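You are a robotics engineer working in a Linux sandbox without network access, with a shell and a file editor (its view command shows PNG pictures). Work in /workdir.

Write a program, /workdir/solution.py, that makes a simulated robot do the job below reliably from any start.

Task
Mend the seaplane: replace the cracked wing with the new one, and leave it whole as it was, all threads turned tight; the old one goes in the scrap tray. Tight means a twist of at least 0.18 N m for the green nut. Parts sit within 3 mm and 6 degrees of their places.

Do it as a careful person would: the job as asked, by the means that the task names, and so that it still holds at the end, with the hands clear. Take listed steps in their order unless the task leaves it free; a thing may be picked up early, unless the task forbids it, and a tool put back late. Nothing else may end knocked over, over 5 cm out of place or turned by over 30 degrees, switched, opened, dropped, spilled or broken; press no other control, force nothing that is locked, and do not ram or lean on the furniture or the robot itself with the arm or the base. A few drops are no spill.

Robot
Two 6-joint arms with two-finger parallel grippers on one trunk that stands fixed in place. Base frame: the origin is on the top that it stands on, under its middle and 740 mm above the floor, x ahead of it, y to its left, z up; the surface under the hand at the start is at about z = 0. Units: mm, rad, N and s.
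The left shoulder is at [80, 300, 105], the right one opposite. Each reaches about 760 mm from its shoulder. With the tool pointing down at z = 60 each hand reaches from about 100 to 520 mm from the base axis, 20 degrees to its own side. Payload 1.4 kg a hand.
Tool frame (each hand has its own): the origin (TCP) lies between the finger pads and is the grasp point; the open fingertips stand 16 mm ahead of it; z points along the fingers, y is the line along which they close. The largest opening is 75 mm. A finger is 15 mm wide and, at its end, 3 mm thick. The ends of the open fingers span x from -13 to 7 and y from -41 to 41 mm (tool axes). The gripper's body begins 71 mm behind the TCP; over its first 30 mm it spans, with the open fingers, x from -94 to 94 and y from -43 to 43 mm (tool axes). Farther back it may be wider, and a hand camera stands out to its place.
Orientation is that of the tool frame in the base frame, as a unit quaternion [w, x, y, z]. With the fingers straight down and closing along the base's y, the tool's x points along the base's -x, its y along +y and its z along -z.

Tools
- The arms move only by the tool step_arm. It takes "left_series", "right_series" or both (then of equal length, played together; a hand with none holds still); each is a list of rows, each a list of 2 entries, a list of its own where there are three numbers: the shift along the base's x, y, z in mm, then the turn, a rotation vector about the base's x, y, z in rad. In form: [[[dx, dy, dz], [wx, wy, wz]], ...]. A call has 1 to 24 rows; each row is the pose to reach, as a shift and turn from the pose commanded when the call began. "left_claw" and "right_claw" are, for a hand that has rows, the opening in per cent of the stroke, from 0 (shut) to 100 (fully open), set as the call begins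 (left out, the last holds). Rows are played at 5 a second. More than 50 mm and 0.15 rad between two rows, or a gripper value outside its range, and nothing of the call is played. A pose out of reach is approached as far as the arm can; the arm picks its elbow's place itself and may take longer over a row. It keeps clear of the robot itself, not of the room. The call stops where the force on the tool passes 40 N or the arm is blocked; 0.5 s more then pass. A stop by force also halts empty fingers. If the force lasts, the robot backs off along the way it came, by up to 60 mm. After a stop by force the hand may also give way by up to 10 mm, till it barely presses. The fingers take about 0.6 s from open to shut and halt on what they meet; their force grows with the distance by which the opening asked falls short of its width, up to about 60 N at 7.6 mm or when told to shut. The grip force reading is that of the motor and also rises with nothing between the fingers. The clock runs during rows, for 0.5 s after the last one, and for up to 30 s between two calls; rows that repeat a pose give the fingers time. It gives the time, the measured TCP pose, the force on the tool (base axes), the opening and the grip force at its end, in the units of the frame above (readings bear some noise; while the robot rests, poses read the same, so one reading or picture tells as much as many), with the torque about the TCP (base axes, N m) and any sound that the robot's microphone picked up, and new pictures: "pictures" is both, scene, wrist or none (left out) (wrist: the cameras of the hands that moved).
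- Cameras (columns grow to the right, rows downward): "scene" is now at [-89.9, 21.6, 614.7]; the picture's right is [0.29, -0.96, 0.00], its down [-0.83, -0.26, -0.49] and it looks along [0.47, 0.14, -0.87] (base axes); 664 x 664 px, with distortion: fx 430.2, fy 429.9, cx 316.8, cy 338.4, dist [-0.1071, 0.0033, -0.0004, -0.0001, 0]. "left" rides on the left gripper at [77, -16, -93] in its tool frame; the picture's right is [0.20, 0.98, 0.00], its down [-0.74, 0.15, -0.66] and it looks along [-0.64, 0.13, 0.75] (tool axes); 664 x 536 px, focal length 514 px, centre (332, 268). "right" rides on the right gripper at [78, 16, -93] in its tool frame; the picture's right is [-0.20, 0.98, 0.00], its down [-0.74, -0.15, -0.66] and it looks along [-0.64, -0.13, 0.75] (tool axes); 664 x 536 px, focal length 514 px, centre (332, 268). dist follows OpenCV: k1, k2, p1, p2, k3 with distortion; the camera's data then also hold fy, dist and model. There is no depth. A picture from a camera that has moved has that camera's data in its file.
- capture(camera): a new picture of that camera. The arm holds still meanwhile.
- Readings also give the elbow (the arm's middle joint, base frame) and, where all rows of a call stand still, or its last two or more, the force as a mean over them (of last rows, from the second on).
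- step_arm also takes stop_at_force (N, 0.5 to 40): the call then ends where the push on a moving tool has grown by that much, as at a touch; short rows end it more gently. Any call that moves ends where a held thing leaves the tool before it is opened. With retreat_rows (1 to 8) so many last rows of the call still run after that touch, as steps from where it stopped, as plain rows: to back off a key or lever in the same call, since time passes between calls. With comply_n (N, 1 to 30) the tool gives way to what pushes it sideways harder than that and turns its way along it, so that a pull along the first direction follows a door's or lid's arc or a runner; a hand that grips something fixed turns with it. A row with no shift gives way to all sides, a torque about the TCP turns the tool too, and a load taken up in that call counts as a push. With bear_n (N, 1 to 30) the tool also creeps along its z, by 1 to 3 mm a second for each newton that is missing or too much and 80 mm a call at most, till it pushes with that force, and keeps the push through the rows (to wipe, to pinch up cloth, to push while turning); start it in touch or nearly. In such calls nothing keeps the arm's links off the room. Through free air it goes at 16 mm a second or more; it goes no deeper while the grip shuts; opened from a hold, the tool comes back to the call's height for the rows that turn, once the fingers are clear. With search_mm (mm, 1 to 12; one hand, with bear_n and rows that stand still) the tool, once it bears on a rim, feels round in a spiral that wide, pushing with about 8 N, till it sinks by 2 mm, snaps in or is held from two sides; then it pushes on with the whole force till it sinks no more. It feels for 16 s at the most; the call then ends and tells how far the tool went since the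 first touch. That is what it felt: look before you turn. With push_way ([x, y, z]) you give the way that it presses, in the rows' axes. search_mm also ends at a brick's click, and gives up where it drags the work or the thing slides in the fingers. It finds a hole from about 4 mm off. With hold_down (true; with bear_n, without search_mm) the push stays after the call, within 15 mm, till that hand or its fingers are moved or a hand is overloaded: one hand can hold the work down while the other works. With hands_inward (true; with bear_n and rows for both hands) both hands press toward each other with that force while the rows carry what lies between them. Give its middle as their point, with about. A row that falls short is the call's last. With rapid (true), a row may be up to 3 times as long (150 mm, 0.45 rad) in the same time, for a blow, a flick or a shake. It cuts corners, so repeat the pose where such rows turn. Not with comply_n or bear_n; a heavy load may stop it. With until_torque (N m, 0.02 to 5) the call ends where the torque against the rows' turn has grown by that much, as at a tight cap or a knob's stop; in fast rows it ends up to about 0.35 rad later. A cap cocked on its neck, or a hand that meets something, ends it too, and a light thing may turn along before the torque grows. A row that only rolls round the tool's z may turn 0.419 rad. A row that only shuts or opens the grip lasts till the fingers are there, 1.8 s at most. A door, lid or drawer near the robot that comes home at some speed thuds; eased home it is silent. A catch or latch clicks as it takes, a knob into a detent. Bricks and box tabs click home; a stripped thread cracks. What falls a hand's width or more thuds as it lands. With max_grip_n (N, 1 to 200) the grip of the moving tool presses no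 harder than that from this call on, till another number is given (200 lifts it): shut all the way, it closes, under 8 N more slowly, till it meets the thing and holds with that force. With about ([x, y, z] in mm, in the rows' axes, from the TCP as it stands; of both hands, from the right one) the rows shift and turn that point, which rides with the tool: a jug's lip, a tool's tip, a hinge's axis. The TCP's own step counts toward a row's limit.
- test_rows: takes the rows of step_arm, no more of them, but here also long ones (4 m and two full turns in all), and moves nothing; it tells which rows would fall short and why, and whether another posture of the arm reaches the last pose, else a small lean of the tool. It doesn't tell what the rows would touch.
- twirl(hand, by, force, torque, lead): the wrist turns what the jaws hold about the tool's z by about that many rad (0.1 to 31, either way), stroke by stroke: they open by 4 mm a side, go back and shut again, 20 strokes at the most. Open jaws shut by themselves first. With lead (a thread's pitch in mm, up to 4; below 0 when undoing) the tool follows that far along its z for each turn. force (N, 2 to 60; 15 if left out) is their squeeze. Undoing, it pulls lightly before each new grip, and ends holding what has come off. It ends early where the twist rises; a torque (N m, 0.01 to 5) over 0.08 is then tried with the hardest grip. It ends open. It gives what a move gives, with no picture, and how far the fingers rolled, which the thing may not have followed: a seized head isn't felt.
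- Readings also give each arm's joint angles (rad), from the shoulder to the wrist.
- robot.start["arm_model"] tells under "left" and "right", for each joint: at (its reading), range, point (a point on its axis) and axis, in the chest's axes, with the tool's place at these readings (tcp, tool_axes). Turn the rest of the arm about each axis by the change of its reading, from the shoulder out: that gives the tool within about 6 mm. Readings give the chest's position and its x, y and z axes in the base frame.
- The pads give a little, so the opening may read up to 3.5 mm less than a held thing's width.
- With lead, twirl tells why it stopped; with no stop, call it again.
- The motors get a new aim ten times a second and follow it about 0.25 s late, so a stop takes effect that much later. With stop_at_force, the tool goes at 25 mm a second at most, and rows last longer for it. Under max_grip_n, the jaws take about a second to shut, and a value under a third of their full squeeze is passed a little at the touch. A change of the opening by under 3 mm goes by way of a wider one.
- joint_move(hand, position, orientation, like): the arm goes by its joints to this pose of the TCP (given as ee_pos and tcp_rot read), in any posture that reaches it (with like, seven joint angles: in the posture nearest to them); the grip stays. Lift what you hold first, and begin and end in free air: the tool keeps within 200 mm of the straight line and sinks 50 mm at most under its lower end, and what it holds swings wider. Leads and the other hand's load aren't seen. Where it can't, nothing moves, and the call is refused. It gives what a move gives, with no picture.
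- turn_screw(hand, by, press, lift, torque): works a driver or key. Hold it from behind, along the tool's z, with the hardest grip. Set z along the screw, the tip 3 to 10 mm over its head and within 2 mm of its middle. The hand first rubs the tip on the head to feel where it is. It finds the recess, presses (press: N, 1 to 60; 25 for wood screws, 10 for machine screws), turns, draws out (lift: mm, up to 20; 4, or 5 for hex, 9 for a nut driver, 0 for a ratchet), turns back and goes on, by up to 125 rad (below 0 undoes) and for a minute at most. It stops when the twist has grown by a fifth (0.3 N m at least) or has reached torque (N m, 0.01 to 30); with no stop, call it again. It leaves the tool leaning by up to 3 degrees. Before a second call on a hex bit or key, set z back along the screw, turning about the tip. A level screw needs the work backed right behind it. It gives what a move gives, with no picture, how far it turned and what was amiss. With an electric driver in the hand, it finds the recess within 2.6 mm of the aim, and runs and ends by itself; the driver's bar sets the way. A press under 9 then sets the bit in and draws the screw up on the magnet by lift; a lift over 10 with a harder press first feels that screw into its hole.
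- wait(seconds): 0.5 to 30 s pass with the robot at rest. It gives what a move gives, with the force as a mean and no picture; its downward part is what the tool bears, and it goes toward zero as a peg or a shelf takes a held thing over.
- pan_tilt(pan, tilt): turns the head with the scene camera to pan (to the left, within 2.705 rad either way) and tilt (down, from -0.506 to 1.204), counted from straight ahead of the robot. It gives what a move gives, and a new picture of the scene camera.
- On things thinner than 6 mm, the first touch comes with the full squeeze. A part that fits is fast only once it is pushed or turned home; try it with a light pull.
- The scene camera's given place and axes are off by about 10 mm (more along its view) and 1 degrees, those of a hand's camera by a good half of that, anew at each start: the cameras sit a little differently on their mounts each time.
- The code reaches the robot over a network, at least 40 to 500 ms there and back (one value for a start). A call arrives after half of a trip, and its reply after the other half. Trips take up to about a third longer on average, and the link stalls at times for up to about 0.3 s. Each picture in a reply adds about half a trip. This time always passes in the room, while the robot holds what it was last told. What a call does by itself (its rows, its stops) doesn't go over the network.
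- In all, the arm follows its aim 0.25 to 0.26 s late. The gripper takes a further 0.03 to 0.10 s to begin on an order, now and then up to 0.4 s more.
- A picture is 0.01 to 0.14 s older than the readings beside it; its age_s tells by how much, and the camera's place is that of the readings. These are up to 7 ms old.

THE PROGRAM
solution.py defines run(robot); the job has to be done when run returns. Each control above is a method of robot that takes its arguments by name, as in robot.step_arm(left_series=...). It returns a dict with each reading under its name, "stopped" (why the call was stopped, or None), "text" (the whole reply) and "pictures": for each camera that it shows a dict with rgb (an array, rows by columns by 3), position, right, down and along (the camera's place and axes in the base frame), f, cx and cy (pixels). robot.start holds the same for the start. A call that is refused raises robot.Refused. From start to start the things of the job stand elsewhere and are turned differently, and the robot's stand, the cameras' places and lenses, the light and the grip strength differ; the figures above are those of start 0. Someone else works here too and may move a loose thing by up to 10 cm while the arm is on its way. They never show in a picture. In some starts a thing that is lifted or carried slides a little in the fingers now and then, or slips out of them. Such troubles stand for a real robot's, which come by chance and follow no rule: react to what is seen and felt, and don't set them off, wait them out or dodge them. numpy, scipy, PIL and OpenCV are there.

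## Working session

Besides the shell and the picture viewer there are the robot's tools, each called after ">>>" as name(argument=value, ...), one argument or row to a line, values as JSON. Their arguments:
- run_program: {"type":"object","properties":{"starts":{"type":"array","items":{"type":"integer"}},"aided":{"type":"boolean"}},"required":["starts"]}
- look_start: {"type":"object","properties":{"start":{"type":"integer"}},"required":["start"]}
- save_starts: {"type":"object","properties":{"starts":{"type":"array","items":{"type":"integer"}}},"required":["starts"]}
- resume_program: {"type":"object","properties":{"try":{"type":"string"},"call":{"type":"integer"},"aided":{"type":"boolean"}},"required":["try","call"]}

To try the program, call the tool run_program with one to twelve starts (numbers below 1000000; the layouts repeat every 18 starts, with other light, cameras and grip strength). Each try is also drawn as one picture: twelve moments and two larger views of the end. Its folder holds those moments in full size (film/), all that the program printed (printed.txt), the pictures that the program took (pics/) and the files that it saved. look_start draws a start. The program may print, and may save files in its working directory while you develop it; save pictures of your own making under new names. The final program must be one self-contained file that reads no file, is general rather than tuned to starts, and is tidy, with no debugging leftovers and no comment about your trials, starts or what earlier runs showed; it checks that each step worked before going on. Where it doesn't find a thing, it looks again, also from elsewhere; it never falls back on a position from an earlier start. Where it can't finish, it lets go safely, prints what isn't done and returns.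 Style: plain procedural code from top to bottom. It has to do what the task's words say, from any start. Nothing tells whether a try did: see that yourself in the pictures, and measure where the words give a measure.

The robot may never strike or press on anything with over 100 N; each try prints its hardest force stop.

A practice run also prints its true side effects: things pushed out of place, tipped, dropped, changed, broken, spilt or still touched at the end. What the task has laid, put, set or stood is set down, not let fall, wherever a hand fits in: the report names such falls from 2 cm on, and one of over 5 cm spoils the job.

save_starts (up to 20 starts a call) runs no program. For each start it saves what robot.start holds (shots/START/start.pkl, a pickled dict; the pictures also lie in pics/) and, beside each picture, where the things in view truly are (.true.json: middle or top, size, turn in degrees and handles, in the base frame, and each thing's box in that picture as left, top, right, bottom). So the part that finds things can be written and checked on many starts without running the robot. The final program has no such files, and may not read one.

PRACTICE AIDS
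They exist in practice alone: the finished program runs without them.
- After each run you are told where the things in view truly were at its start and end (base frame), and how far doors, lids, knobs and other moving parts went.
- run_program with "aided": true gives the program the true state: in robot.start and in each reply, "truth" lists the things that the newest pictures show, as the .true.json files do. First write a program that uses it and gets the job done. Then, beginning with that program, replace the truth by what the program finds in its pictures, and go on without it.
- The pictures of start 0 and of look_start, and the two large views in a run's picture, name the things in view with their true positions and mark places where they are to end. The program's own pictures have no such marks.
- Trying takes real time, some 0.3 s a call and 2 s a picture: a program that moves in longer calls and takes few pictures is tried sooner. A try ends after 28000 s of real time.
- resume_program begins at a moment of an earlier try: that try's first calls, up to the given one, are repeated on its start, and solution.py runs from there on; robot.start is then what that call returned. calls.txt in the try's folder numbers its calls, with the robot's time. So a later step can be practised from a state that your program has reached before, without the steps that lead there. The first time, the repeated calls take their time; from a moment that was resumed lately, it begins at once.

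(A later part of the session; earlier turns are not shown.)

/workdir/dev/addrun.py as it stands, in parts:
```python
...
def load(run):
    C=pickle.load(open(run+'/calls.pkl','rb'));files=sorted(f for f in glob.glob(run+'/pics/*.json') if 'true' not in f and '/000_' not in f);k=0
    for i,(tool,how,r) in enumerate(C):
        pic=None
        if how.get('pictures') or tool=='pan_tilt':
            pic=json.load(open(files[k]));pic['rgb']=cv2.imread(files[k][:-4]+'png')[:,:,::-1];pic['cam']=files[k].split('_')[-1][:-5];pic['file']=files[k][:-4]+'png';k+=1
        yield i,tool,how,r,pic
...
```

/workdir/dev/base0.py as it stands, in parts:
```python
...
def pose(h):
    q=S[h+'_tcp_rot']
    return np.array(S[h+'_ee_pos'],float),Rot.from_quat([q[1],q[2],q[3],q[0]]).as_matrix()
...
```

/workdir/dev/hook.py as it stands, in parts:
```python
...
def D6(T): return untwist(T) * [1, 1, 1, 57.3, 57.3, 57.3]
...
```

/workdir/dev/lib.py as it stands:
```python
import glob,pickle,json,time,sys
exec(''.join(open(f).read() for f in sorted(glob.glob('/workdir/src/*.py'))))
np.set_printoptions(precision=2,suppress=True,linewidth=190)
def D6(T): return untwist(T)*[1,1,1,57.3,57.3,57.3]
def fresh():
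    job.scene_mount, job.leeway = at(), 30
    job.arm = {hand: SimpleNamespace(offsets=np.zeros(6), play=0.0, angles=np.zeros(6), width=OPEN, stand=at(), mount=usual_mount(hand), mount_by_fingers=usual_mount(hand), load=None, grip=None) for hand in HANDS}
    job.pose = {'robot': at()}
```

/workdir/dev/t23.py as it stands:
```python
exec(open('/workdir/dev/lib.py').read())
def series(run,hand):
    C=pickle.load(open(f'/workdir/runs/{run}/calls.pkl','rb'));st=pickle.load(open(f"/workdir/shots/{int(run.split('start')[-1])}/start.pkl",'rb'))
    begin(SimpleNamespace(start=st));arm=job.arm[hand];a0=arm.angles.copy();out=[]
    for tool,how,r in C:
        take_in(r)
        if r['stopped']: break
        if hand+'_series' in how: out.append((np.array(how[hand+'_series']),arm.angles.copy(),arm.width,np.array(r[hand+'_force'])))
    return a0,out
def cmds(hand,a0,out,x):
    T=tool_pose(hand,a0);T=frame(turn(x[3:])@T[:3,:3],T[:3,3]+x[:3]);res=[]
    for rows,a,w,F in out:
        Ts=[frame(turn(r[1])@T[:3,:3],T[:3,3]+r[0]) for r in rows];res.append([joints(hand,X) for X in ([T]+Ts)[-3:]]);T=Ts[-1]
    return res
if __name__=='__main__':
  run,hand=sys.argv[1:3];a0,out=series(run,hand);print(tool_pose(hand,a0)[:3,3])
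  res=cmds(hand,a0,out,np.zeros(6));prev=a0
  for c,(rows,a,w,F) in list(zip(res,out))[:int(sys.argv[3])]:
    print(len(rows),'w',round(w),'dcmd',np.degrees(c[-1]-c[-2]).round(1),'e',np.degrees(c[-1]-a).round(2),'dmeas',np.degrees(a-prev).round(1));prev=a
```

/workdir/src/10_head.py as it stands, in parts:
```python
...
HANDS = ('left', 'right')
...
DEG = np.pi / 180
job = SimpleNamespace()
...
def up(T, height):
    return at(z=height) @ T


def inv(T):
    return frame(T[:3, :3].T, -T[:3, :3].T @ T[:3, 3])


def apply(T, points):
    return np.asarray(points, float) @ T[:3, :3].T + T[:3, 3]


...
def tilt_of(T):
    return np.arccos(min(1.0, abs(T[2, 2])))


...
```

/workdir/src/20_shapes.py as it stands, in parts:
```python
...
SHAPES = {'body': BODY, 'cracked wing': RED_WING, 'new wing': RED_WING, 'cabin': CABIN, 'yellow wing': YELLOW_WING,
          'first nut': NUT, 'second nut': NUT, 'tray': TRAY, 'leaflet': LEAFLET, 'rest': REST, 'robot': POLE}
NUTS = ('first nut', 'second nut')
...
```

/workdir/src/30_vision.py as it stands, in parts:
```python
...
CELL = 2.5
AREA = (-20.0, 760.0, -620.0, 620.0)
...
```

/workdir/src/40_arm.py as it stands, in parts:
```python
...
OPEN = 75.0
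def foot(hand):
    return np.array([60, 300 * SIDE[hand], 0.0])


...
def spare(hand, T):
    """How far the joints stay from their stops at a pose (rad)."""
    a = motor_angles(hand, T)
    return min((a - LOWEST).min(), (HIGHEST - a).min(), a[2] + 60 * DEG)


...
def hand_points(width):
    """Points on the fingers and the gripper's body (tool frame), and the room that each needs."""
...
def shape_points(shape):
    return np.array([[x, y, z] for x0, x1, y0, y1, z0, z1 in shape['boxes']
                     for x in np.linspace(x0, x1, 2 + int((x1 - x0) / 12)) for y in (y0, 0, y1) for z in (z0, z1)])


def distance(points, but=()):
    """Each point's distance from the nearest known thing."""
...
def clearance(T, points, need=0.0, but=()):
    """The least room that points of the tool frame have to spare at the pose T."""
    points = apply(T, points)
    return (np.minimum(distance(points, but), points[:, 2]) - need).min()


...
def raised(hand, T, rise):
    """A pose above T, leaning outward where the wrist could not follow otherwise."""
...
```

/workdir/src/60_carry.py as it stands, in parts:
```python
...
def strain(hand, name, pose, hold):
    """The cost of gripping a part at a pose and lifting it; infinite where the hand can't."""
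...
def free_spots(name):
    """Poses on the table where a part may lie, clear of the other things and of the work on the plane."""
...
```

```bash
cd /workdir && cat src/70_nuts.py src/80_run.py dev/hook.py build.sh dev/ed.py; ls dev runs
```

```text
# ---------------------------------------------------------------- the nuts

PITCH = 2.0
TIGHT, BEARING = 0.31, 9.0


def nut_hold(nut, yaw, lean):
    """The tool on a nut, turned to this yaw about it."""
    return at(*nut[:3, 3], yaw) @ tip_pose(lean, tip_height(NUTS[0]))


def roll_range(hand, nut, lean):
    """The least and greatest yaw of the longest turn that the arm can make about a nut."""
    yaws = np.arctan2(*(nut[:3, 3] - foot(hand))[1::-1]) + np.arange(-130, 131, 4) * DEG
    best, first = (yaws[0], yaws[0]), None
    for yaw in yaws:
        if spare(hand, nut_hold(nut, yaw, lean)) < 3 * DEG:
            first = None
        else:
            first = yaw if first is None else first
            best = max(best, (first, yaw), key=np.ptp)
    return best


def choose_turner(name):
    """The hand and lean that make the longest strokes on a nut at the top of its stud."""
    nut = level(job.pose['body'] @ PLACES[name], FREE + 2)

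    def worth(choice):
        hand, lean = choice
        stroke = 60 * min(3, (np.ptp(roll_range(hand, nut, lean)) / DEG - 4) // 60)
        if np.ptp(roll_range(hand, up(nut, 8), lean)) < 70 * DEG:
            return -np.inf
        return stroke - 4.5 * abs(lean) / DEG - 0.1 * np.linalg.norm(nut[:3, 3] - foot(hand))

    return max(((hand, lean * DEG) for hand in HANDS for lean in (0, 4, 8, 12, 16, 20, 25)), key=worth)


def next_stroke(hand, nut, lean, way):
    """The yaw at which to grip a nut's flats for a turn this way, and how far the arm can then turn."""
    low, high = roll_range(hand, up(nut, 1), lean)
    begin, end = (low, high) if way > 0 else (high, low)
    yaw = begin + way * (way * (yaw_of(nut) + 30 * DEG - begin) % (60 * DEG))
    return yaw, way * (end - yaw)


def roll(hand, goal, angle, width=None, step=0.13):
    """Turn the tool about the upright through its fingertips, by this angle, so that it ends at the goal."""
    tip = at(z=16)
    start, end = where(hand) @ tip, goal @ tip
    unturned = frame(rz(-angle) @ end[:3, :3], end[:3, 3])
    count = int(abs(angle) / step) + 1
    path = []
    for t in np.arange(1, count + 1) / count:
        T = blend(start, unturned, t)
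        path.append(motor_angles(hand, frame(rz(angle * t) @ T[:3, :3], T[:3, 3]) @ inv(tip)))
    return play_rows(hand, path, width)


def look_at_nut(hand, name):
    if not sight_on_studs(hand_view(hand), name):
        raise Lost(name)


def reach_nut(hand, name, lean, way):
    """Bring the open fingers down round a nut that is on its stud."""
    for _ in range(4):
        before = job.pose[name]
        T = nut_hold(before, next_stroke(hand, before, lean, way)[0], lean)
        travel(hand, raised(hand, T, FREE + 22 - before[2, 3]), gape(name))
        look_at_nut(hand, name)
        if gap(before, job.pose[name])[0] < 8:
            if not glide(hand, frame(T[:3, :3], T[:3, 3] + job.pose[name][:3, 3] - before[:3, 3]), 6.0):
                return look_at_nut(hand, name)
            back_off(hand, 26)
    raise Lost(name)


def grip_nut(hand, name, lean, way, force=25):
    """Turn the open fingers back round a nut and shut them on its flats; gives the yaw and the turn ahead."""
    for _ in range(3):
        yaw, ahead = next_stroke(hand, job.pose[name], lean, way)
        T = nut_hold(job.pose[name], yaw, lean)
        angle = motor_angles(hand, T)[5] - job.arm[hand].angles[5]
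        roll(hand, T, angle + wrap(yaw_of(T) - yaw_of(where(hand)) - angle), gape(name))
        settle(hand, T, 0.9, 3)
        if close_on(hand, name, force):
            return yaw, ahead
        set_jaws(hand, gape(name))
        look_at_nut(hand, name)
    raise Lost(name)


def turn_nut(hand, name, lean, yaw, angle, press=0.0):
    """Turn the gripped nut along its thread, and end so that the plane stays where it stood."""
    nut = job.pose[name]
    homeward = (job.home @ PLACES[name])[:2, 3] - nut[:2, 3]
    homeward *= min(1.0, 0.8 / max(np.linalg.norm(homeward), 0.1))
    z = np.clip(nut[2, 3] + PITCH * angle / (2 * np.pi), SEATED, FREE)
    job.pose[name] = at(*(nut[:2, 3] + homeward), z, yaw_of(nut) + angle)
    goal = up(nut_hold(job.pose[name], yaw + angle, lean), -press)
    roll(hand, goal, angle)
    settle(hand, level_with(goal, where(hand)), 0.9, 1)


def level_with(T, other):
    return up(T, other[2, 3] - T[2, 3])


def release_nut(hand, name):
    job.arm[hand].load = None
    set_jaws(hand, gape(name))
    look_at_nut(hand, name)


def unscrew(name):
    """Turn a nut off its stud and lay it on the table."""
    def attempt():
        hand, lean = choose_turner(name)
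        reach_nut(hand, name, lean, 1)
        for _ in range(45):
            yaw, ahead = grip_nut(hand, name, lean, 1)
            left = (FREE + 0.35 - job.pose[name][2, 3]) / PITCH * 2 * np.pi
            angle = min(ahead, np.pi, max(left, 50 * DEG))
            turn_nut(hand, name, lean, yaw, angle)
            if angle >= left and lift_free(hand, name, 9):
                back_off(hand, 12)
                return put_aside(hand)
            release_nut(hand, name)

    keep_trying(name, lambda: name not in job.on_plane, attempt)


def start_thread(name):
    """Fetch a nut, set it on its stud and turn it onto the thread. Gives the hand and its lean."""
    hand, lean = choose_turner(name)
    arm, hold = job.arm[hand], at(yaw=90 * DEG) @ tip_pose(lean, tip_height(name))
    take_for(name, list, [(0, hand, at(yaw=k * 60 * DEG) @ hold) for k in range(6)])
    top = level(job.pose['body'] @ PLACES[name], FREE)
    yaw = roll_range(hand, up(top, 9), lean)[1] - 6 * DEG
    place = inv(job.pose['body']) @ level(nut_hold(top, yaw, lean) @ arm.grip, FREE)
    place[:2, 3] = PLACES[name][:2, 3]
    goal = line_up(hand, place, 4)
    if goal is None:
        put_aside(hand)
        raise Lost(name)
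    lower(hand, goal, (2, 0, -1.5))
    angle = -min(np.pi, yaw - roll_range(hand, top, lean)[0])
    nut = goal @ at(0, 0, PITCH * angle / (2 * np.pi), angle)
    roll(hand, up(nut @ inv(arm.grip), -0.5), angle)
    job.pose[name] = nut
    job.on_plane.append(name)
    release_nut(hand, name)
    return hand, lean


def twist_on_nut(hand):
    """The twist that the fingers put on the nut, by two reckonings of which the lesser counts (N m)."""
    force, moment = np.array(job.now[hand + '_force']), job.now[hand + '_moment'][2]
    return min(moment, moment + np.cross(where(hand)[:3, 0] * WRIST_TO_TCP[0] / 1000, force)[2])


def tighten(hand, name, lean):
    """Bear down on a nut, so that the plane can't turn along, and turn it in small steps until it is tight."""
    for _ in range(6):
        yaw, ahead = grip_nut(hand, name, lean, -1, force=200)
        nut, turned, firm, sunk = job.pose[name], 0.0, 0, 0.0
        while turned < ahead - 4 * DEG and firm < 2:
            twisting = twist_on_nut(hand) if turned else 0.0
            step = min(ahead - turned, (4 if twisting > 0.14 else 12) * DEG)
            more = np.clip(BEARING - job.now[hand + '_force'][2], -1.0, min(5.0, 20 - sunk))
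            sunk, turned = sunk + more, turned + step
            goal = level_with(nut_hold(nut, yaw - turned, lean), up(where(hand), -more))
            glide(hand, goal, 3.0, rest=1)
            firm = firm + 1 if twist_on_nut(hand) > TIGHT else 0
        job.pose[name] = at(*nut[:2, 3], max(SEATED, nut[2, 3] - PITCH * turned / (2 * np.pi)), yaw_of(nut) - turned)
        glide(hand, up(nut_hold(nut, yaw - turned + 1.5 * DEG, lean), sunk - 1), 4.0)
        release_nut(hand, name)
        if firm >= 2 and job.pose[name][2, 3] < SEATED + 1:
            job.tight[name] = yaw_of(inv(job.pose['body']) @ job.pose[name])
            return


def screw_on(name):
    """Bring a nut onto its stud, if it is not there, and turn it down until it is tight."""
    def attempt():
        if name in job.on_plane:
            hand, lean = choose_turner(name)
            reach_nut(hand, name, lean, -1)
        else:
            hand, lean = start_thread(name)
        for _ in range(45):
            height = job.pose[name][2, 3]
            left = (height - SEATED - 0.55) / PITCH * 2 * np.pi
            if left < 30 * DEG:
                tighten(hand, name, lean)
                break
            yaw, ahead = grip_nut(hand, name, lean, -1)
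            turn_nut(hand, name, lean, yaw, -min(ahead, np.pi, left), press=1.0 * (height > FREE - 1))
            release_nut(hand, name)
        back_off(hand, 30)

    keep_trying(name, lambda: name in job.tight, attempt)


# ---------------------------------------------------------------- the job

def begin(robot):
    job.robot, job.scene_mount = robot, at()
    job.arm = {hand: SimpleNamespace(offsets=np.zeros(6), stand=at(), play=0.0, angles=np.zeros(6), width=OPEN,
                                     mount=usual_mount(hand), mount_by_fingers=usual_mount(hand),
                                     parked=True, load=None, grip=None) for hand in HANDS}
    job.pose, job.tight = {'robot': at()}, {}
    job.on_plane = [name for name in PLACES if name != 'new wing']
    take_in(robot.start)


STEPS = [(survey,), (unscrew, 'first nut'), (unscrew, 'second nut'), (take_off, 'yellow wing'), (take_off, 'cabin'),
         (scrap, 'cracked wing'), (put_on, 'new wing'), (put_on, 'cabin'), (put_on, 'yellow wing'),
         (screw_on, 'first nut'), (screw_on, 'second nut'), (park, 'left'), (park, 'right')]


def run(robot):
    begin(robot)
    for step, *what in STEPS:
        step(*what)


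# ---- dev hook
import pickle, time, traceback, os, json
np.set_printoptions(precision=1, suppress=True, linewidth=250)
LOGF = open('log.txt', 'w'); CALLS = []; DRAW = [True]; DEPTH = [0]; LAST = {}; BASE = [0]
def log(*a): print(f'[{BASE[0] + len(CALLS)}]' + ' ' * DEPTH[0], *a, file=LOGF, flush=True)
def D6(T): return untwist(T) * [1, 1, 1, 57.3, 57.3, 57.3]
def P4(T): return np.r_[T[:3, 3], yaw_of(T) / DEG, tilt_of(T) / DEG]
def short(a):
    if isinstance(a, np.ndarray) and a.shape == (4, 4): return str(P4(a))
    if isinstance(a, (float, np.floating)): return f'{a:.2f}'
    if isinstance(a, (tuple, list)): return '(' + ','.join(short(b) for b in a[:8]) + ')'
    if isinstance(a, dict) or callable(a) or isinstance(a, SimpleNamespace): return '.'
    return str(a)
_order = order
def order(tool, **how):
    r = _order(tool, **how)
    CALLS.append((tool, how, {k: v for k, v in r.items() if k != 'pictures'}))
    extra = [l for l in r['text'].split('\n') if not l.startswith(('left_', 'right_', 'chest', 'head', 'time_s', 'truth', 'left joints', 'right joints')) and l.strip() and 'picture' not in l]
    if r.get('stopped') or extra: log('!!', tool, r.get('stopped'), '|', ' '.join(extra)[:300])
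    if r.get('pictures') and 'truth' in r:
        now = {}
        for t in r['truth']:
            if 'centre' in t and t['name'] != 'seaplane leaflet': now.setdefault(t['name'], []).append(tuple(int(v) for v in (*t['centre'], t['yaw'], t['tilt'])))
        ch = {k[:10]: v for k, v in now.items() if LAST.get(k) != v}; LAST.update(now)
        if ch: log('TRUTH', ch)
    return r
_fit = fit; NF = [0]; FITS = []
def named(things): return [(next(k for k, v in {**SHAPES, **FINGERS}.items() if v is s), X) for s, X in things]
def draw_fit(view, group, pose, others=()):
    im = (view['rgb'][:, :, ::-1] * 255).astype(np.uint8).copy(); cam = inv(view['pose'])
    things = [(s, cam @ pose @ X) for s, X in group] + [(s, cam @ X) for s, X in others] + view['fingers']
    for s, X in group:
        _, px, n, paints = outline(view, s, cam @ pose @ X, things)
        if len(px):
            q, ok = find_edges(view, px, n, paints, 3); ok &= np.abs(((q - px) * n).sum(1)) < 1.3
            for u, g in zip(px, ok): cv2.circle(im, tuple((u * 16).astype(int)), 20, (255, 255, 0) if g else (255, 0, 255), -1, cv2.LINE_AA, 4)
    return im
def fit(view, group, guess, spread, others=(), reach=12, prior=None):
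    f = _fit(view, group, guess, spread, others, reach, prior); NF[0] += 1
    log(f'fit#{NF[0]} n{len(group)} r{int(reach)} {f.count}/{f.expected}={f.share:.2f} d', D6(inv(guess) @ f.pose), 'sd', f.doubt * [1, 1, 1, 57, 57, 57])
    FITS.append(dict(n=NF[0], call=len(CALLS) - 1, pose=view['pose'], fingers=named(view['fingers']), group=named(group), guess=guess, spread=spread, others=named(others), reach=reach, prior=prior, result=f.pose, share=f.share))
    if DRAW[0]: cv2.imwrite(f'f{NF[0]:03d}.jpg', draw_fit(view, group, f.pose, others), [1, 80])
    return f
def hand_state(h):
    n = job.now; return f"{h[0]} {P4(where(h))} F{np.array(n[h + '_force'])} Mz {n[h + '_moment'][2]:.2f} w{n[h + '_grip_width']}"
def traced(name, after=None):
    f = globals()[name]
    def g(*a, **k):
        if not after: log(name, *[short(b) for b in a])
        DEPTH[0] += 1
        try: r = f(*a, **k)
        except Exception as e: DEPTH[0] -= 1; log(name, 'RAISED', repr(e)); raise
        DEPTH[0] -= 1
        if after: log(name, '=', short(r), after(*a))
        return r
    globals()[name] = g
def _err(h, goal, *a): return f"{hand_state(h)} err{np.r_[where(h)[:3, 3] - goal[:3, 3], gap(where(h), goal)[1] / DEG]} spare {spare(h, goal) / DEG:.0f}"
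for n in 'take lay_down line_up slide_on recover locate put_aside reach_nut start_thread tighten lift_free lower refind_plane take_for'.split():
    if n in globals(): traced(n)
for n in 'glide travel roll'.split(): traced(n, _err)
for n in 'choose_grip choose_spot choose_turner look_at plane_stands find_on_studs check_grip twist_on_nut'.split(): traced(n, lambda *a: '')
traced('close_on', lambda h, *a: hand_state(h)); traced('sight_on_studs', lambda v, n: n in job.pose and f"AT {P4(inv(job.pose['body']) @ job.pose[n])} z {job.pose[n][2, 3]:.2f} drift {P4(inv(job.home) @ job.pose['body'])}")
def checkpoint(name):
    pickle.dump(({k: v for k, v in vars(job).items() if k not in ('robot', 'now')}, BASE[0] + len(CALLS)), open(f'job{name}.pkl', 'wb'))
def restore(robot, path):
    d, BASE[0] = pickle.load(open('/workdir/runs/' + path, 'rb')); vars(job).update(d); job.robot = robot; take_in(robot.start)
RESUME = None; STOP = 99
def run(robot):
    t0 = time.time(); first = 0
    try:
        if RESUME: restore(robot, f'{RESUME[0]}/job{RESUME[1]}.pkl'); first = RESUME[1]
        else: begin(robot)
        for k, (step, *what) in list(enumerate(STEPS))[first:STOP]:
            checkpoint(k); log('=====', k, step.__name__, *what, 'sim', job.now['time_s'], 'real', round(time.time() - t0)); DRAW[0] = k > 0
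            step(*what)
            if k == 0: log('SURVEY', {n: P4(p) for n, p in job.pose.items() if n in ('body', 'tray', 'leaflet', 'new wing')})
    except Exception: checkpoint('X'); log(traceback.format_exc()); print('EXC', traceback.format_exc().split('\n')[-2])
    finally:
        log('END real', round(time.time() - t0), 'cpu', round(time.process_time()), 'sim', job.now['time_s']); pickle.dump(CALLS, open('calls.pkl', 'wb')); pickle.dump(FITS, open('fits.pkl', 'wb'))
#!/bin/bash
# usage: build.sh [dev files...]
cd /workdir; cat src/*.py > solution.py; for f in "$@"; do cat dev/$f.py >> solution.py; done; python3 -m py_compile solution.py && wc -l solution.py
import re
def sub(path, old, new, count=1):
    path='/workdir/'+path; s=open(path).read(); assert old in s, (path, old[:60]); open(path,'w').write(s.replace(old,new) if count==0 else s.replace(old,new,count))
def fn(path, name, new):
    path='/workdir/'+path; s=open(path).read()
    i=s.index('\ndef '+name+'(')+1; j=re.search(r'\n\n\n(?=\S)|\n*\Z', s[i:]).start()+i
    open(path,'w').write(s[:i]+new.strip('\n')+s[j:] if new.strip() else s[:i]+s[j:].lstrip('\n'))
H,SH,V,A,S,C,N,R=['src/%s.py'%n for n in '10_head 20_shapes 30_vision 40_arm 50_see 60_carry 70_nuts 80_run'.split()]
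dev:
addrun.py
ba.py
base0.py
bench.py
cal.pkl
calls.py
data.py
e0.py
e1.py
ed.py
fl.py
hook.py
kin.py
kin0.py
kin1.py
kin2.py
lib.py
mont.py
mounts.pkl
par.json
replay.py
shapes.py
sight.pkl
t1.py
t10.py
t11.py
t12.py
t13.py
t14.py
t15.py
t16.py
t17.py
t18.py
t2.py
t20.py
t21.py
t22.py
t23.py
t24.py
t3.py
t4.py
t5.py
t6.py
t7.py
t7lib.py
t8.py
t9.py
vis.py

runs:
002_start0
003_start1
004_start0
004_start1
004_start17
004_start8
007_start0
007_start15
008_start0
008_start15
009_start0
010_start0
011_start0
012_start0
013_start0
014_start0
015_start0
015_start1
015_start15
015_start7
016_start0
016_start15
017_start0
017_start1
017_start15
017_start16
017_start3
017_start7
```

```bash
cd /workdir && cat dev/t24.py dev/calls.py; nproc; grep -n "=====\|END\|RAISED" runs/017_start*/log.txt | cut -c1-150; ls runs/017_start0 | grep -v jpg
```

```text
exec(open('/workdir/dev/t23.py').read().split("if __name__")[0])
D=[]
for run,hand in [('017_start0','left'),('017_start1','left'),('017_start7','left'),('017_start7','right'),('017_start15','right'),('017_start16','left'),('016_start15','right'),('016_start0','left')]:
    a0,out=series(run,hand);T=tool_pose(hand,a0);seq=[]
    for rows,a,w,F in out:
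        Ts=[frame(turn(r[1])@T[:3,:3],T[:3,3]+r[0]) for r in rows];seq.append((np.array([joints(hand,X) for X in [T]+Ts]),a,w));T=Ts[-1]
    D.append((run,hand,seq))
def ev(delta,gain,show=False):
    tot=[]
    for run,hand,seq in D:
        b=np.zeros(6);e=np.zeros(6);E=[];E0=[];pw=75;S=[]
        for c,a,w in seq:
            s=np.clip(e-b,-delta,delta)
            for d in np.diff(c,axis=0): s=np.clip(s+d,-delta,delta)
            en=c[-1]-a
            if w>40 and pw>40 and np.abs(c[-1]-c[0]).max()>1e-4:
                f=lambda p:np.linalg.norm(tool_pose(hand,c[-1]-p)[:3,3]-tool_pose(hand,a)[:3,3])
                E.append(f(b+s));E0.append(f(e));S.append(np.r_[s/delta,en,len(c)]);b=b+gain*(en-b-s)
            e=en;pw=w
        tot.append(np.mean(E))
        if show:
            S=np.array(S);m=S[:,12]>3
            print(run,hand,len(E),'new',np.percentile(E,[50,90]),'old',np.percentile(E0,[50,90]),'delta',np.degrees([np.polyfit(S[m,j],S[m,6+j],1)[0] for j in range(6)]),'sd',np.degrees([np.std(S[m,6+j]-np.polyval(np.polyfit(S[m,j],S[m,6+j],1),S[m,j])) for j in range(6)]))
    return np.mean(tot)
d=np.radians([.15,.2,.3,.35,.25,.25]);ev(d,.3,True)
for k in (.5,.75,1,1.3): print(k,[round(ev(d*k,g),2) for g in (.15,.3,.5,.8)])
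exec(open('/workdir/dev/lib.py').read())
C=pickle.load(open(f'/workdir/runs/{sys.argv[1]}/calls.pkl','rb'))
for i in range(int(sys.argv[2]),min(len(C),int(sys.argv[3]))+1):
    tool,how,r=C[i-1];h='left' if 'left_series' in how else 'right';rows=how.get(h+'_series',[[[0]*3]*2])
    print(i,tool[:4],len(rows),'last',np.ravel(rows[-1]),'t',r['time_s'],'pos',r[h+'_ee_pos'],'q',np.degrees(r[h+'_joint angles']).round(1),'F',r[h+'_force'],'M',r[h+'_moment'],r[h+'_grip_width'],r['stopped'] or '')
2
runs/017_start0/log.txt:1:[0] ===== 0 survey sim 0.0 real 0
runs/017_start0/log.txt:53:[39] ===== 1 unscrew first nut sim 117.0 real 86
runs/017_start0/log.txt:209:[179] ===== 2 unscrew second nut sim 443.4 real 399
runs/017_start0/log.txt:523:[380] ===== 3 take_off yellow wing sim 901.7 real 825
runs/017_start0/log.txt:546:[395]  choose_spot RAISED Stuck('there is no free spot for the yellow wing')
runs/017_start0/log.txt:547:[395] put_aside RAISED Stuck('there is no free spot for the yellow wing')
runs/017_start0/log.txt:574:[395] END real 851 cpu 28 sim 937.0
runs/017_start1/log.txt:1:[0] ===== 0 survey sim 0.0 real 0
runs/017_start1/log.txt:55:[44] ===== 1 unscrew first nut sim 128.3 real 98
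runs/017_start1/log.txt:85:[68] roll RAISED Refused('row 1 steps farther than a row can; nothing moved')
runs/017_start1/log.txt:122:[68] END real 163 cpu 18 sim 184.1
runs/017_start15/log.txt:1:[0] ===== 0 survey sim 0.0 real 0
runs/017_start15/log.txt:56:[41] ===== 1 unscrew first nut sim 114.0 real 97
runs/017_start15/log.txt:419:[295]   travel RAISED Refused('row 1 steps farther than a row can; nothing moved')
runs/017_start15/log.txt:420:[295]  refind_plane RAISED Refused('row 1 steps farther than a row can; nothing moved')
runs/017_start15/log.txt:421:[295] recover RAISED Refused('row 1 steps farther than a row can; nothing moved')
runs/017_start15/log.txt:483:[295] END real 732 cpu 30 sim 614.6
runs/017_start16/log.txt:1:[0] ===== 0 survey sim 0.0 real 0
runs/017_start16/log.txt:56:[40] ===== 1 unscrew first nut sim 104.2 real 94
runs/017_start16/log.txt:237:[197]  refind_plane RAISED Stuck('the seaplane was not found again')
runs/017_start16/log.txt:238:[197] recover RAISED Stuck('the seaplane was not found again')
runs/017_start16/log.txt:278:[197] END real 427 cpu 28 sim 416.9
runs/017_start3/log.txt:1:[0] ===== 0 survey sim 0.0 real 0
runs/017_start3/log.txt:24:[16] travel RAISED Stuck('the left hand has no free way')
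runs/017_start3/log.txt:42:[16] END real 50 cpu 5 sim 40.6
runs/017_start7/log.txt:1:[0] ===== 0 survey sim 0.0 real 0
runs/017_start7/log.txt:56:[42] ===== 1 unscrew first nut sim 110.0 real 102
runs/017_start7/log.txt:468:[356] ===== 2 unscrew second nut sim 774.9 real 790
runs/017_start7/log.txt:557:[392] ===== 3 take_off yellow wing sim 842.1 real 851
runs/017_start7/log.txt:584:[406]  choose_spot RAISED Stuck('there is no free spot for the yellow wing')
runs/017_start7/log.txt:585:[406] put_aside RAISED Stuck('there is no free spot for the yellow wing')
runs/017_start7/log.txt:612:[406] END real 874 cpu 57 sim 867.0
calls.pkl
calls.txt
film
film.png
fits.pkl
job0.pkl
job1.pkl
job2.pkl
job3.pkl
jobX.pkl
log.txt
pics
printed.txt
solution.py
```

View /workdir/start0/pics/000_scene.png

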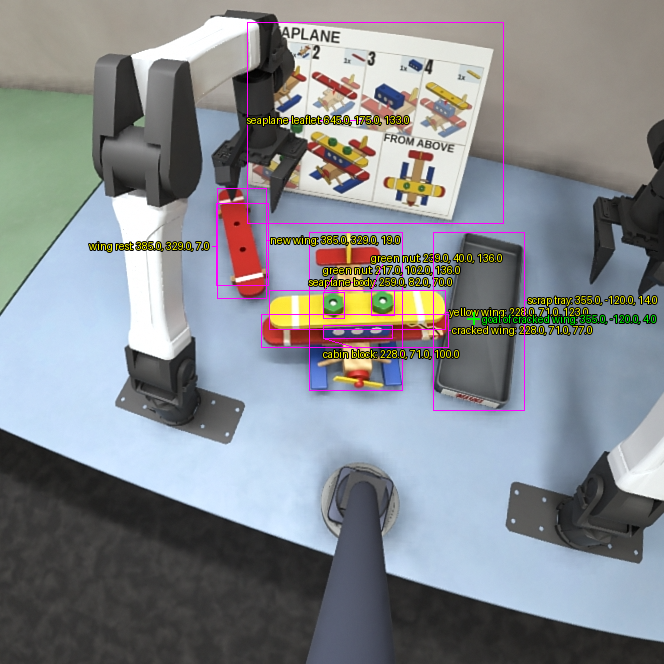

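```bash
cd /workdir && cat dev/lib.py dev/t18.py; sed -n 523,546p runs/017_start0/log.txt | cut -c1-260; sed -n 1,24p runs/017_start3/log.txt | cut -c1-220
```

```text
import glob,pickle,json,time,sys
exec(''.join(open(f).read() for f in sorted(glob.glob('/workdir/src/*.py'))))
np.set_printoptions(precision=2,suppress=True,linewidth=190)
def D6(T): return untwist(T)*[1,1,1,57.3,57.3,57.3]
def fresh():
    job.scene_mount, job.leeway = at(), 30
    job.arm = {hand: SimpleNamespace(offsets=np.zeros(6), play=0.0, angles=np.zeros(6), width=OPEN, stand=at(), mount=usual_mount(hand), mount_by_fingers=usual_mount(hand), load=None, grip=None) for hand in HANDS}
    job.pose = {'robot': at()}
exec(open('/workdir/dev/lib.py').read())
for s in range(18):
    st=pickle.load(open(f'/workdir/shots/{s}/start.pkl','rb'));tr={t['name']:t for t in json.load(open(f'/workdir/shots/{s}/pics/000_scene.true.json'))['things']}
    begin(SimpleNamespace(start=st));t0=time.time()
    for h in HANDS: job.arm[h].stand=arm_errors(h,np.zeros(14))[1]
    T=lambda n,z,d=0:at(tr[n]['centre'][0]-8,tr[n]['centre'][1],z,(tr[n]['yaw']+d)*DEG)
    for n in job.on_plane: job.pose[n]=T('yellow wing',0)@PLACES[n]
    job.pose['tray']=T('scrap tray',0,90);job.pose['leaflet']=T('seaplane leaflet',0,90)@at(-96);job.pose['new wing']=T('new wing',19)
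    o=[]
    for n in NUTS:
        h,l=choose_turner(n);o.append((h[0],round(l/DEG),[round(np.ptp(roll_range(h,level(job.pose[n],z),l))/DEG) for z in (137,150,157)]))
    def show(c): return None if c is None else (c[0][0],round(tilt_of(c[1])/DEG),round((c[1]@at(z=16))[0,3]))
    for n in NUTS: del job.pose[n]
    for n,g in (('yellow wing',[]),('cabin',[]),('cracked wing',[job.pose['tray']@at(0,0,9,y) for y in (0,np.pi)]),('new wing',[job.pose['body']@at(0,0,77,y) for y in (0,np.pi)])):
        o.append(show(choose_grip(n,g,grips(n))));del job.pose[n]
    print(s,*o,round(time.time()-t0,1))
[380] ===== 3 take_off yellow wing sim 901.7 real 825
[380] take_for yellow wing . ((0.00,left,[  0.    0.   12.5 180.    0. ]),(0.00,right,[  0.    0.   12.5 180.    0. ]),(0.00,left,[ 0.   0.  12.5 -0.   0. ]),(0.00,right,[ 0.   0.  12.5 -0.   0. ]),(6.00,left,[  1.7   0.   13.  180.    6. ]),(6.00,right,[  1.7
[380]  take yellow wing . ((0.00,left,[  0.    0.   12.5 180.    0. ]),(0.00,right,[  0.    0.   12.5 180.    0. ]),(0.00,left,[ 0.   0.  12.5 -0.   0. ]),(0.00,right,[ 0.   0.  12.5 -0.   0. ]),(6.00,left,[  1.7   0.   13.  180.    6. ]),(6.00,right,[  1.7   
[380]   choose_grip = (right,[ -3.3   0.   13.3 180.   12. ]) 
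[382]    travel = None l [ 100.4  495.3  222.1 -109.6   37.1] F[1.1 1.  0.9] Mz -0.05 w44.0 err[-0.6  0.2  0.5  0.3] spare 23
[384]   travel = None r [ 202.7   18.5  171.5 -155.4   12.2] F[ 0.5 -1.1 -1. ] Mz 0.03 w64.9 err[ 1.9 -0.7  2.7  0.2] spare 9
[385]    fit#189 n4 r46 156/204=0.76 d [ 0.2  0.3 -0.1 -0.  -0.1 -0.1] sd [0.2 0.2 0.2 0.1 0.1 0.1]
[385]   look_at = 0.40 
[386]   glide = None r [ 201.9   19.5  147.8 -155.4   11.7] F[2.1 3.4 2. ] Mz 0.02 w64.9 err[ 1.  -0.1 -2.   0.4] spare 13
[387]    fit#190 n4 r24 153/195=0.78 d [ 0.5 -0.4 -0.  -0.1 -0.1 -0.3] sd [0.2 0.2 0.2 0.1 0.1 0.1]
[387]   look_at = 0.83 
[388]   glide = None r [ 201.5   18.8  138.6 -155.9   12. ] F[1.7 4.6 1.5] Mz -0.04 w64.9 err[-0.  -0.6  0.3  0.2] spare 16
[389]   glide = None r [ 201.3   19.6  137.8 -155.8   12.2] F[0.7 0.7 1.7] Mz 0.02 w64.9 err[-0.2  0.2  1.5  0.2] spare 17
[390]   glide = None r [ 201.3   19.7  137.  -155.5   12.1] F[0.7 0.8 1. ] Mz -0.01 w64.9 err[-0.2  0.3  0.7  0.2] spare 17
[391]   close_on = True r [ 201.4   19.4  134.9 -155.5   12.1] F[0.3 0.4 0.6] Mz 0.01 w47.1
[391]   lift_free right yellow wing 31.00
[392]    glide = None r [ 200.7   19.8  150.7 -155.4   12.2] F[-1.3 -3.8 -3.4] Mz 0.04 w47.1 err[-0.7  0.4  0.3  0.1] spare 13
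[393]    glide = None r [ 200.5   20.3  165.7 -155.3   12.3] F[-0.5 -2.4 -1.6] Mz 0.00 w47.1 err[-0.9  0.9 -0.2  0.3] spare 10
[394]     TRUTH {'yellow win': [(212, 19, 154, 24, 0)]}
[394]     fit#191 n3 r34 29/29=1.00 d [-0.3  0.8 -0.3 -0.2 -0.2  0.8] sd [2.7 1.9 3.8 1.5 0.3 1.1]
[395]     fit#192 n3 r11 270/370=0.73 d [-0.1 -0.1 -1.3 -0.3 -0.7  0.2] sd [0.8 0.6 1.4 0.4 0.3 0.2]
[395]    plane_stands = True 
[395] put_aside right
[395]  choose_spot RAISED Stuck('there is no free spot for the yellow wing')
[0] ===== 0 survey sim 0.0 real 0
[1] glide = None l [368.4 295.1 207.2 179.9  29.7] F[-0.7  0.6 -1.7] Mz -0.05 w74.7 err[-0.  -1.2 -0.   0.4] spare 26
[2] travel = None l [ 115.5  503.6  230.9 -105.4   40.2] F[ 2.5  0.1 -0.5] Mz 0.06 w74.7 err[1.8 1.6 1.4 0.7] spare 23
[3] glide = None r [ 368.3 -297.2  214.2 -179.9   29.6] F[3.  0.3 2.6] Mz 0.04 w74.9 err[-0.2 -0.6  0.5  0.4] spare 24
[4] travel = None r [ 117.2 -501.5  229.4  104.9   40.1] F[ 2.4 -1.5  1.6] Mz -0.05 w74.9 err[ 3.5  0.5 -0.1  0.5] spare 23
[5] TRUTH {'seaplane b': [(321, 38, 70, -79, 0)], 'new wing': [(380, 294, 19, 0, 0)], 'cabin bloc': [(289, 31, 100, -79, 0)], 'yellow win': [(289, 31, 123, -79, 0)], 'green nut': [(282, 64, 136, -79, 0), (295, -1, 136, -
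[5] fit#1 n6 r8 587/689=0.85 d [  3.9  17.7 -18.2  -0.5  -0.2  -0.2] sd [0.3 0.9 1.  0.2 0.2 0.1]
[7] travel = None l [257.9  74.6 220.4 131.5  19.9] F[-1.2  2.4 -2.7] Mz -0.06 w74.7 err[ 0.7  0.7 -1.7  0.4] spare 10
[8] TRUTH {'scrap tray': [(355, -170, 14, -90, 0)]}
[8] fit#2 n2 r30 145/152=0.95 d [-1.6 -0.3  2.2 -0.2  0.  -0. ] sd [0.1 0.1 0.2 0.1 0.2 0.2]
[8] fit#3 n6 r90 388/446=0.87 d [ 1.6 -4.1  0.6  0.6  0.  -2.3] sd [0.2 0.2 0.2 0.1 0.1 0.1]
[9] travel = None l [250.3  49.2 208.9  80.7  19.8] F[-0.6  1.2 -1.6] Mz 0.03 w74.7 err[-0.5 -1.   0.8  0.5] spare 9
[10] fit#4 n2 r30 124/151=0.82 d [-1.6 -0.3  2.2 -0.2  0.   0. ] sd [0.1 0.1 0.2 0.1 0.2 0.2]
[10] fit#5 n6 r48 338/418=0.81 d [ 0.4  0.4 -0.5  0.1  0.1  0.1] sd [0.2 0.2 0.2 0.1 0.1 0.1]
[11] travel = None l [284.8  50.2 202.8  29.8  12.2] F[ 1.2 -1.6  0.5] Mz 0.03 w74.7 err[ 0.1 -1.4 -0.6  0.7] spare 9
[12] fit#6 n2 r30 102/152=0.67 d [-1.6 -0.2  2.2 -0.2  0.1  0.1] sd [0.1 0.1 0.3 0.1 0.2 0.2]
[12] fit#7 n6 r50 276/364=0.76 d [ 0.7  0.7  0.2  0.3 -0.3  0.1] sd [0.2 0.3 0.2 0.1 0.1 0.1]
[13] travel = None l [284.7  69.4 177.8 109.2  19.4] F[-1.2 -0.4 -0.1] Mz 0.01 w74.7 err[-0.9  1.8  1.4  0.6] spare 9
[14] fit#8 n2 r30 113/152=0.74 d [-1.6 -0.2  2.2 -0.3  0.   0. ] sd [0.1 0.1 0.2 0.1 0.2 0.2]
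[14] fit#9 n6 r23 320/343=0.93 d [-0.3  0.2  0.2  0.2  0.1  0.2] sd [0.2 0.1 0.2 0.1 0.1 0.1]
[15] travel = None l [ 142.8  100.3  240.  -170.1   45.5] F[ 0.5 -0.1  0.7] Mz -0.01 w74.7 err[ 0.6  0.8 -1.6  0.6] spare 15
[16] fit#10 n2 r30 147/151=0.97 d [-1.6 -0.3  2.1 -0.3  0.   0. ] sd [0.1 0.1 0.2 0.1 0.2 0.2]
[16] fit#11 n6 r16 370/402=0.92 d [-2.2 -0.7 -1.5 -0.3  0.6 -0.1] sd [0.2 0.4 0.2 0.1 0.1 0.1]
[16] travel RAISED Stuck('the left hand has no free way')
```

```bash
cd /workdir && cat > dev/map.py <<'E'
exec(open('/workdir/dev/lib.py').read())
def load_job(path):
    d,_=pickle.load(open('/workdir/runs/'+path,'rb')); vars(job).update(d)
def draw_map(extra=()):
    im=cv2.cvtColor(np.clip(job.room*4+60*(job.room>0),0,200).astype(np.uint8),cv2.COLOR_GRAY2BGR)
    def box(shape,T,col):
        for x0,x1,y0,y1,_,_ in shape['boxes']:
            p=apply(T,[[x0,y0,0],[x1,y0,0],[x1,y1,0],[x0,y1,0]])[:,:2]
            cv2.polylines(im,[((p-[AREA[0],AREA[2]])/CELL).astype(np.int32)],True,col,1)
    for n,T in job.pose.items(): box(SHAPES[n],T,(0,255,0) if n in NUTS else (0,255,255) if n=='yellow wing' else (255,128,0) if n=='cabin' else (0,0,255))
    for n,T in extra: box(SHAPES[n],T,(255,0,255))
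    return np.ascontiguousarray(im.transpose(1,0,2)[::-1,::-1])
E
cat > /tmp/a.py <<'E'
exec(open('/workdir/dev/map.py').read())
ims=[]
for r in ['017_start0','017_start7','016_start15','017_start16']:
    load_job(r+'/jobX.pkl'); s=free_spots('yellow wing'); print(r,len(s)); ims.append(draw_map([('yellow wing',T) for T in s[::8]]))
cv2.imwrite('/tmp/m.png',np.vstack([np.hstack(ims[:2]),np.hstack(ims[2:])]))
E
python3 /tmp/a.py
```

```text
017_start0 192
017_start7 228
016_start15 64
017_start16 348
```

View /tmp/m.png

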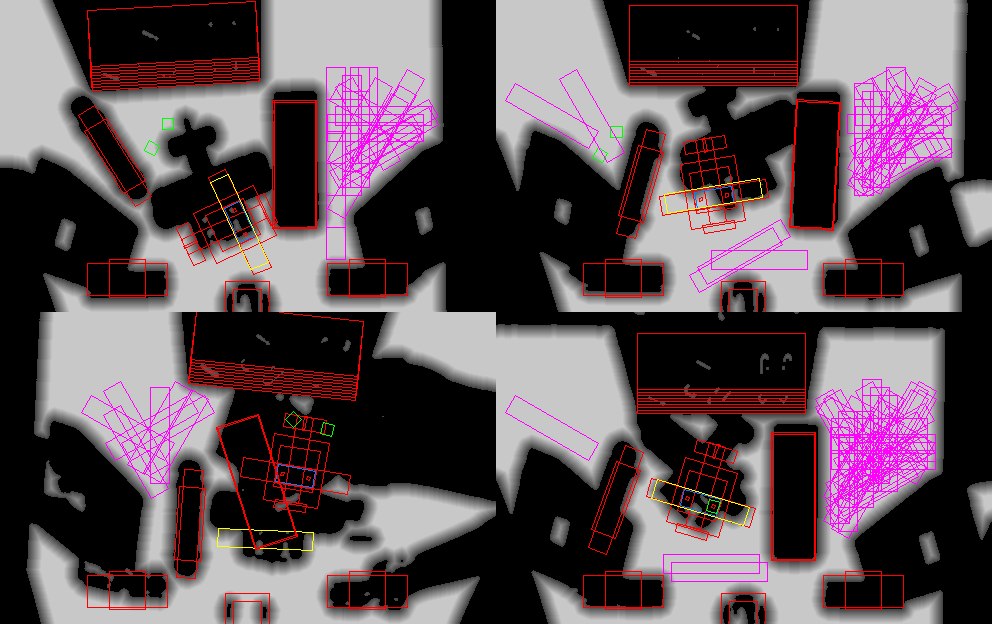

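```bash
cd /workdir && cat > /tmp/a.py <<'E'
exec(open('/workdir/dev/map.py').read())
from collections import Counter
for r in ['017_start0','017_start7']:
    load_job(r+'/jobX.pkl'); name='yellow wing'; hand=[h for h in HANDS if job.arm[h].load][0]; hold=inv(job.arm[hand].grip); C=Counter()
    print(r,hand,D6(hold),tilt_of(hold)/DEG)
    points, need = hand_points(OPEN)
    for spot in free_spots(name):
        T=spot@hold
        local = apply(inv(job.pose['body']) @ T, points)
        C[(spare(hand, up(T, 60)) < 8 * DEG, np.linalg.norm(T[:2, 3] - foot(hand)[:2]) < 190,(np.hypot(local[:, 0], local[:, 1]) < 165)[local[:, 2] < 160].any(),distance(apply(spot, shape_points(SHAPES[name])), [name]).min() < 32, clearance(raised(hand, T, 130), points, need, [name]) <= 30, strain(hand,name,spot,hold)==np.inf)]+=1
    for k,v in C.items(): print([int(x) for x in k],v)
ims=[]
for r in ['017_start15','017_start1','016_start15','015_start15']:
    load_job(r+'/job1.pkl');ims.append(draw_map())
cv2.imwrite('/tmp/m.png',np.vstack([np.hstack(ims[:2]),np.hstack(ims[2:])]))
E
python3 /tmp/a.py
```

```text
017_start0 right [ -3.39   0.    11.87  -0.27 167.9   -0.1 ] 12.113732173952679
[0, 1, 0, 1, 0, 1] 1
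[1, 0, 0, 1, 0, 1] 36
[0, 0, 0, 1, 0, 1] 36
[0, 0, 0, 0, 0, 1] 62
[1, 0, 0, 0, 0, 1] 57
017_start7 left [ -3.69  -0.05  12.56   0.03 168.09   0.39] 11.9232370994341
[1, 0, 1, 1, 1, 1] 12
[0, 0, 1, 1, 1, 0] 11
[0, 0, 1, 1, 1, 1] 1
[1, 0, 0, 1, 0, 1] 51
[0, 0, 0, 1, 0, 0] 7
[1, 0, 0, 0, 0, 1] 146Traceback (most recent call last):
  File "/tmp/a.py", line 14, in <module>
    load_job(r+'/job1.pkl');ims.append(draw_map())
    ~~~~~~~~^^^^^^^^^^^^^^^
  File "<string>", line 3, in load_job
FileNotFoundError: [Errno 2] No such file or directory: '/workdir/runs/015_start15/job1.pkl'
```

View /tmp/m.png

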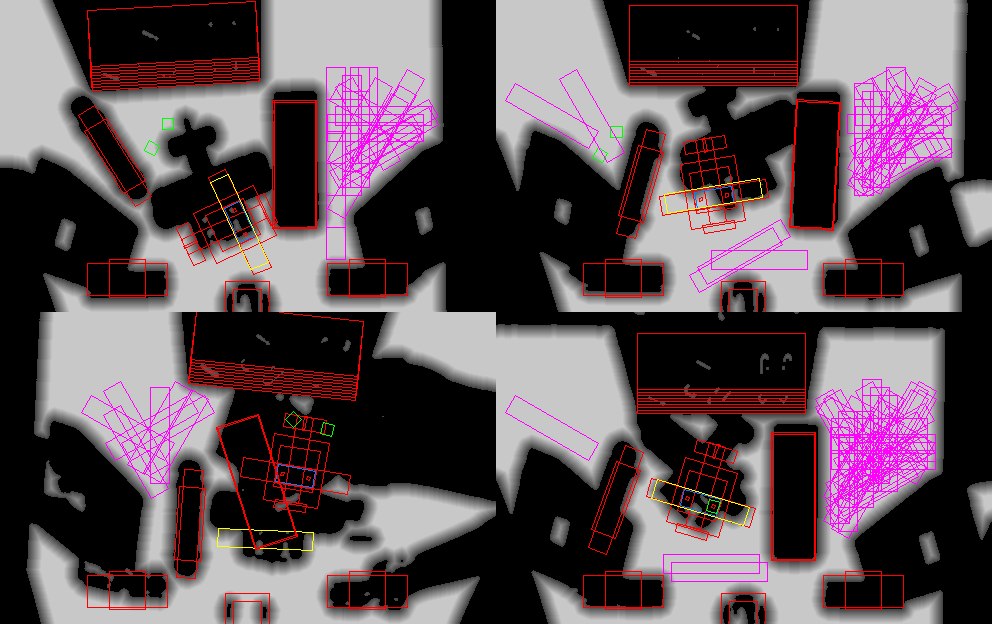

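```bash
cd /workdir && cat > /tmp/a.py <<'E'
exec(open('/workdir/dev/lib.py').read())
out={}
for r in sorted(glob.glob('/workdir/runs/017*')):
    C=pickle.load(open(r+'/calls.pkl','rb'))
    for i in range(2,len(C)):
        tool,how,rep=C[i]
        if tool!='step_arm': continue
        h='left' if 'left_series' in how else 'right'
        if np.abs(how[h+'_series']).max()>1e-3: continue
        kind='close' if how.get(h+'_claw',1)==0 else 'open' if h+'_claw' in how else 'look'
        d=np.array(rep[h+'_ee_pos'])-C[i-1][2][h+'_ee_pos']
        prev=C[i-1][1].get(h+'_series',[[[0]*3]*2])
        out.setdefault((kind,len(prev)>3),[]).append(np.r_[d,rep['time_s']-C[i-1][2]['time_s']])
for k,v in out.items():
    v=np.array(v);print(k,len(v),'mean',v.mean(0),'sd',v.std(0),'max',np.abs(v).max(0))
E
python3 /tmp/a.py; python3 dev/calls.py 017_start0 386 393
```

```text
('look', True) 95 mean [ 0.01 -0.03 -0.04  1.01] sd [0.26 0.25 0.31 0.12] max [0.9 0.9 2.3 1.3]
('look', False) 127 mean [ 0.02 -0.   -0.01  1.03] sd [0.13 0.11 0.09 0.12] max [0.8 0.5 0.6 1.3]
('close', False) 114 mean [-0.24 -0.08  0.08  2.36] sd [1.26 0.57 0.77 0.2 ] max [5.4 1.8 2.6 3. ]
('open', False) 111 mean [ 1.38 -0.06 -0.06  1.68] sd [2.25 1.63 0.71 0.23] max [7.9 7.5 2.4 3.3]
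('open', True) 5 mean [1.78 0.   0.92 1.66] sd [1.75 0.89 0.6  0.05] max [4.5 1.4 1.8 1.7]
386 step 3 last [ -2.12   1.42 -21.37  -0.     0.    -0.  ] t 923.2 pos [208.8, 20.2, 151.2] q [63.1 16.3  0.  78.9 74.7 95.7 40.2] F [2.1, 3.4, 2.0] M [-0.04, 0.04, 0.02] 64.9 
387 step 1 last [0. 0. 0. 0. 0. 0.] t 924.3 pos [208.8, 19.8, 150.9] q [63.1 16.3  0.  79.1 74.6 95.7 40.2] F [0.5, 1.4, -0.1] M [0.01, 0.03, 0.01] 64.9 
388 step 2 last [-0.34  0.35 -9.18  0.01 -0.   -0.  ] t 926.1 pos [208.8, 19.5, 142.0] q [63.1 15.5  0.  82.2 71.9 95.7 40.7] F [1.7, 4.6, 1.5] M [-0.08, 0.01, -0.04] 64.9 
389 step 1 last [-0.    0.52 -2.27  0.   -0.    0.  ] t 927.3 pos [208.1, 20.5, 141.2] q [63.3 15.5  0.  82.3 71.6 95.8 40.7] F [0.7, 0.7, 1.7] M [0.0, -0.01, 0.02] 64.9 
390 step 1 last [ 0.17 -0.24 -1.47 -0.    0.    0.  ] t 928.4 pos [208.3, 20.5, 140.4] q [63.2 15.5  0.  82.6 71.4 95.7 40.4] F [0.7, 0.8, 1.0] M [-0.01, 0.02, -0.01] 64.9 
391 step 3 last [0. 0. 0. 0. 0. 0.] t 930.7 pos [208.3, 20.3, 138.3] q [63.3 15.5  0.  83.  71.  95.8 40.4] F [0.3, 0.4, 0.6] M [0.0, -0.01, 0.01] 47.1 
392 step 4 last [ 0.21 -0.39 15.48 -0.   -0.   -0.  ] t 932.5 pos [207.7, 20.5, 154.1] q [63.4 15.9  0.  78.9 74.6 95.8 40.4] F [-1.3, -3.8, -3.4] M [0.04, -0.01, 0.04] 47.1 
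393 step 4 last [ 0.91 -0.84 15.16 -0.    0.   -0.  ] t 934.2 pos [208.9, 20.1, 169.1] q [63.2 16.5  0.  74.6 78.2 95.8 40.3] F [-0.5, -2.4, -1.6] M [0.04, 0.01, 0.0] 47.1 
```

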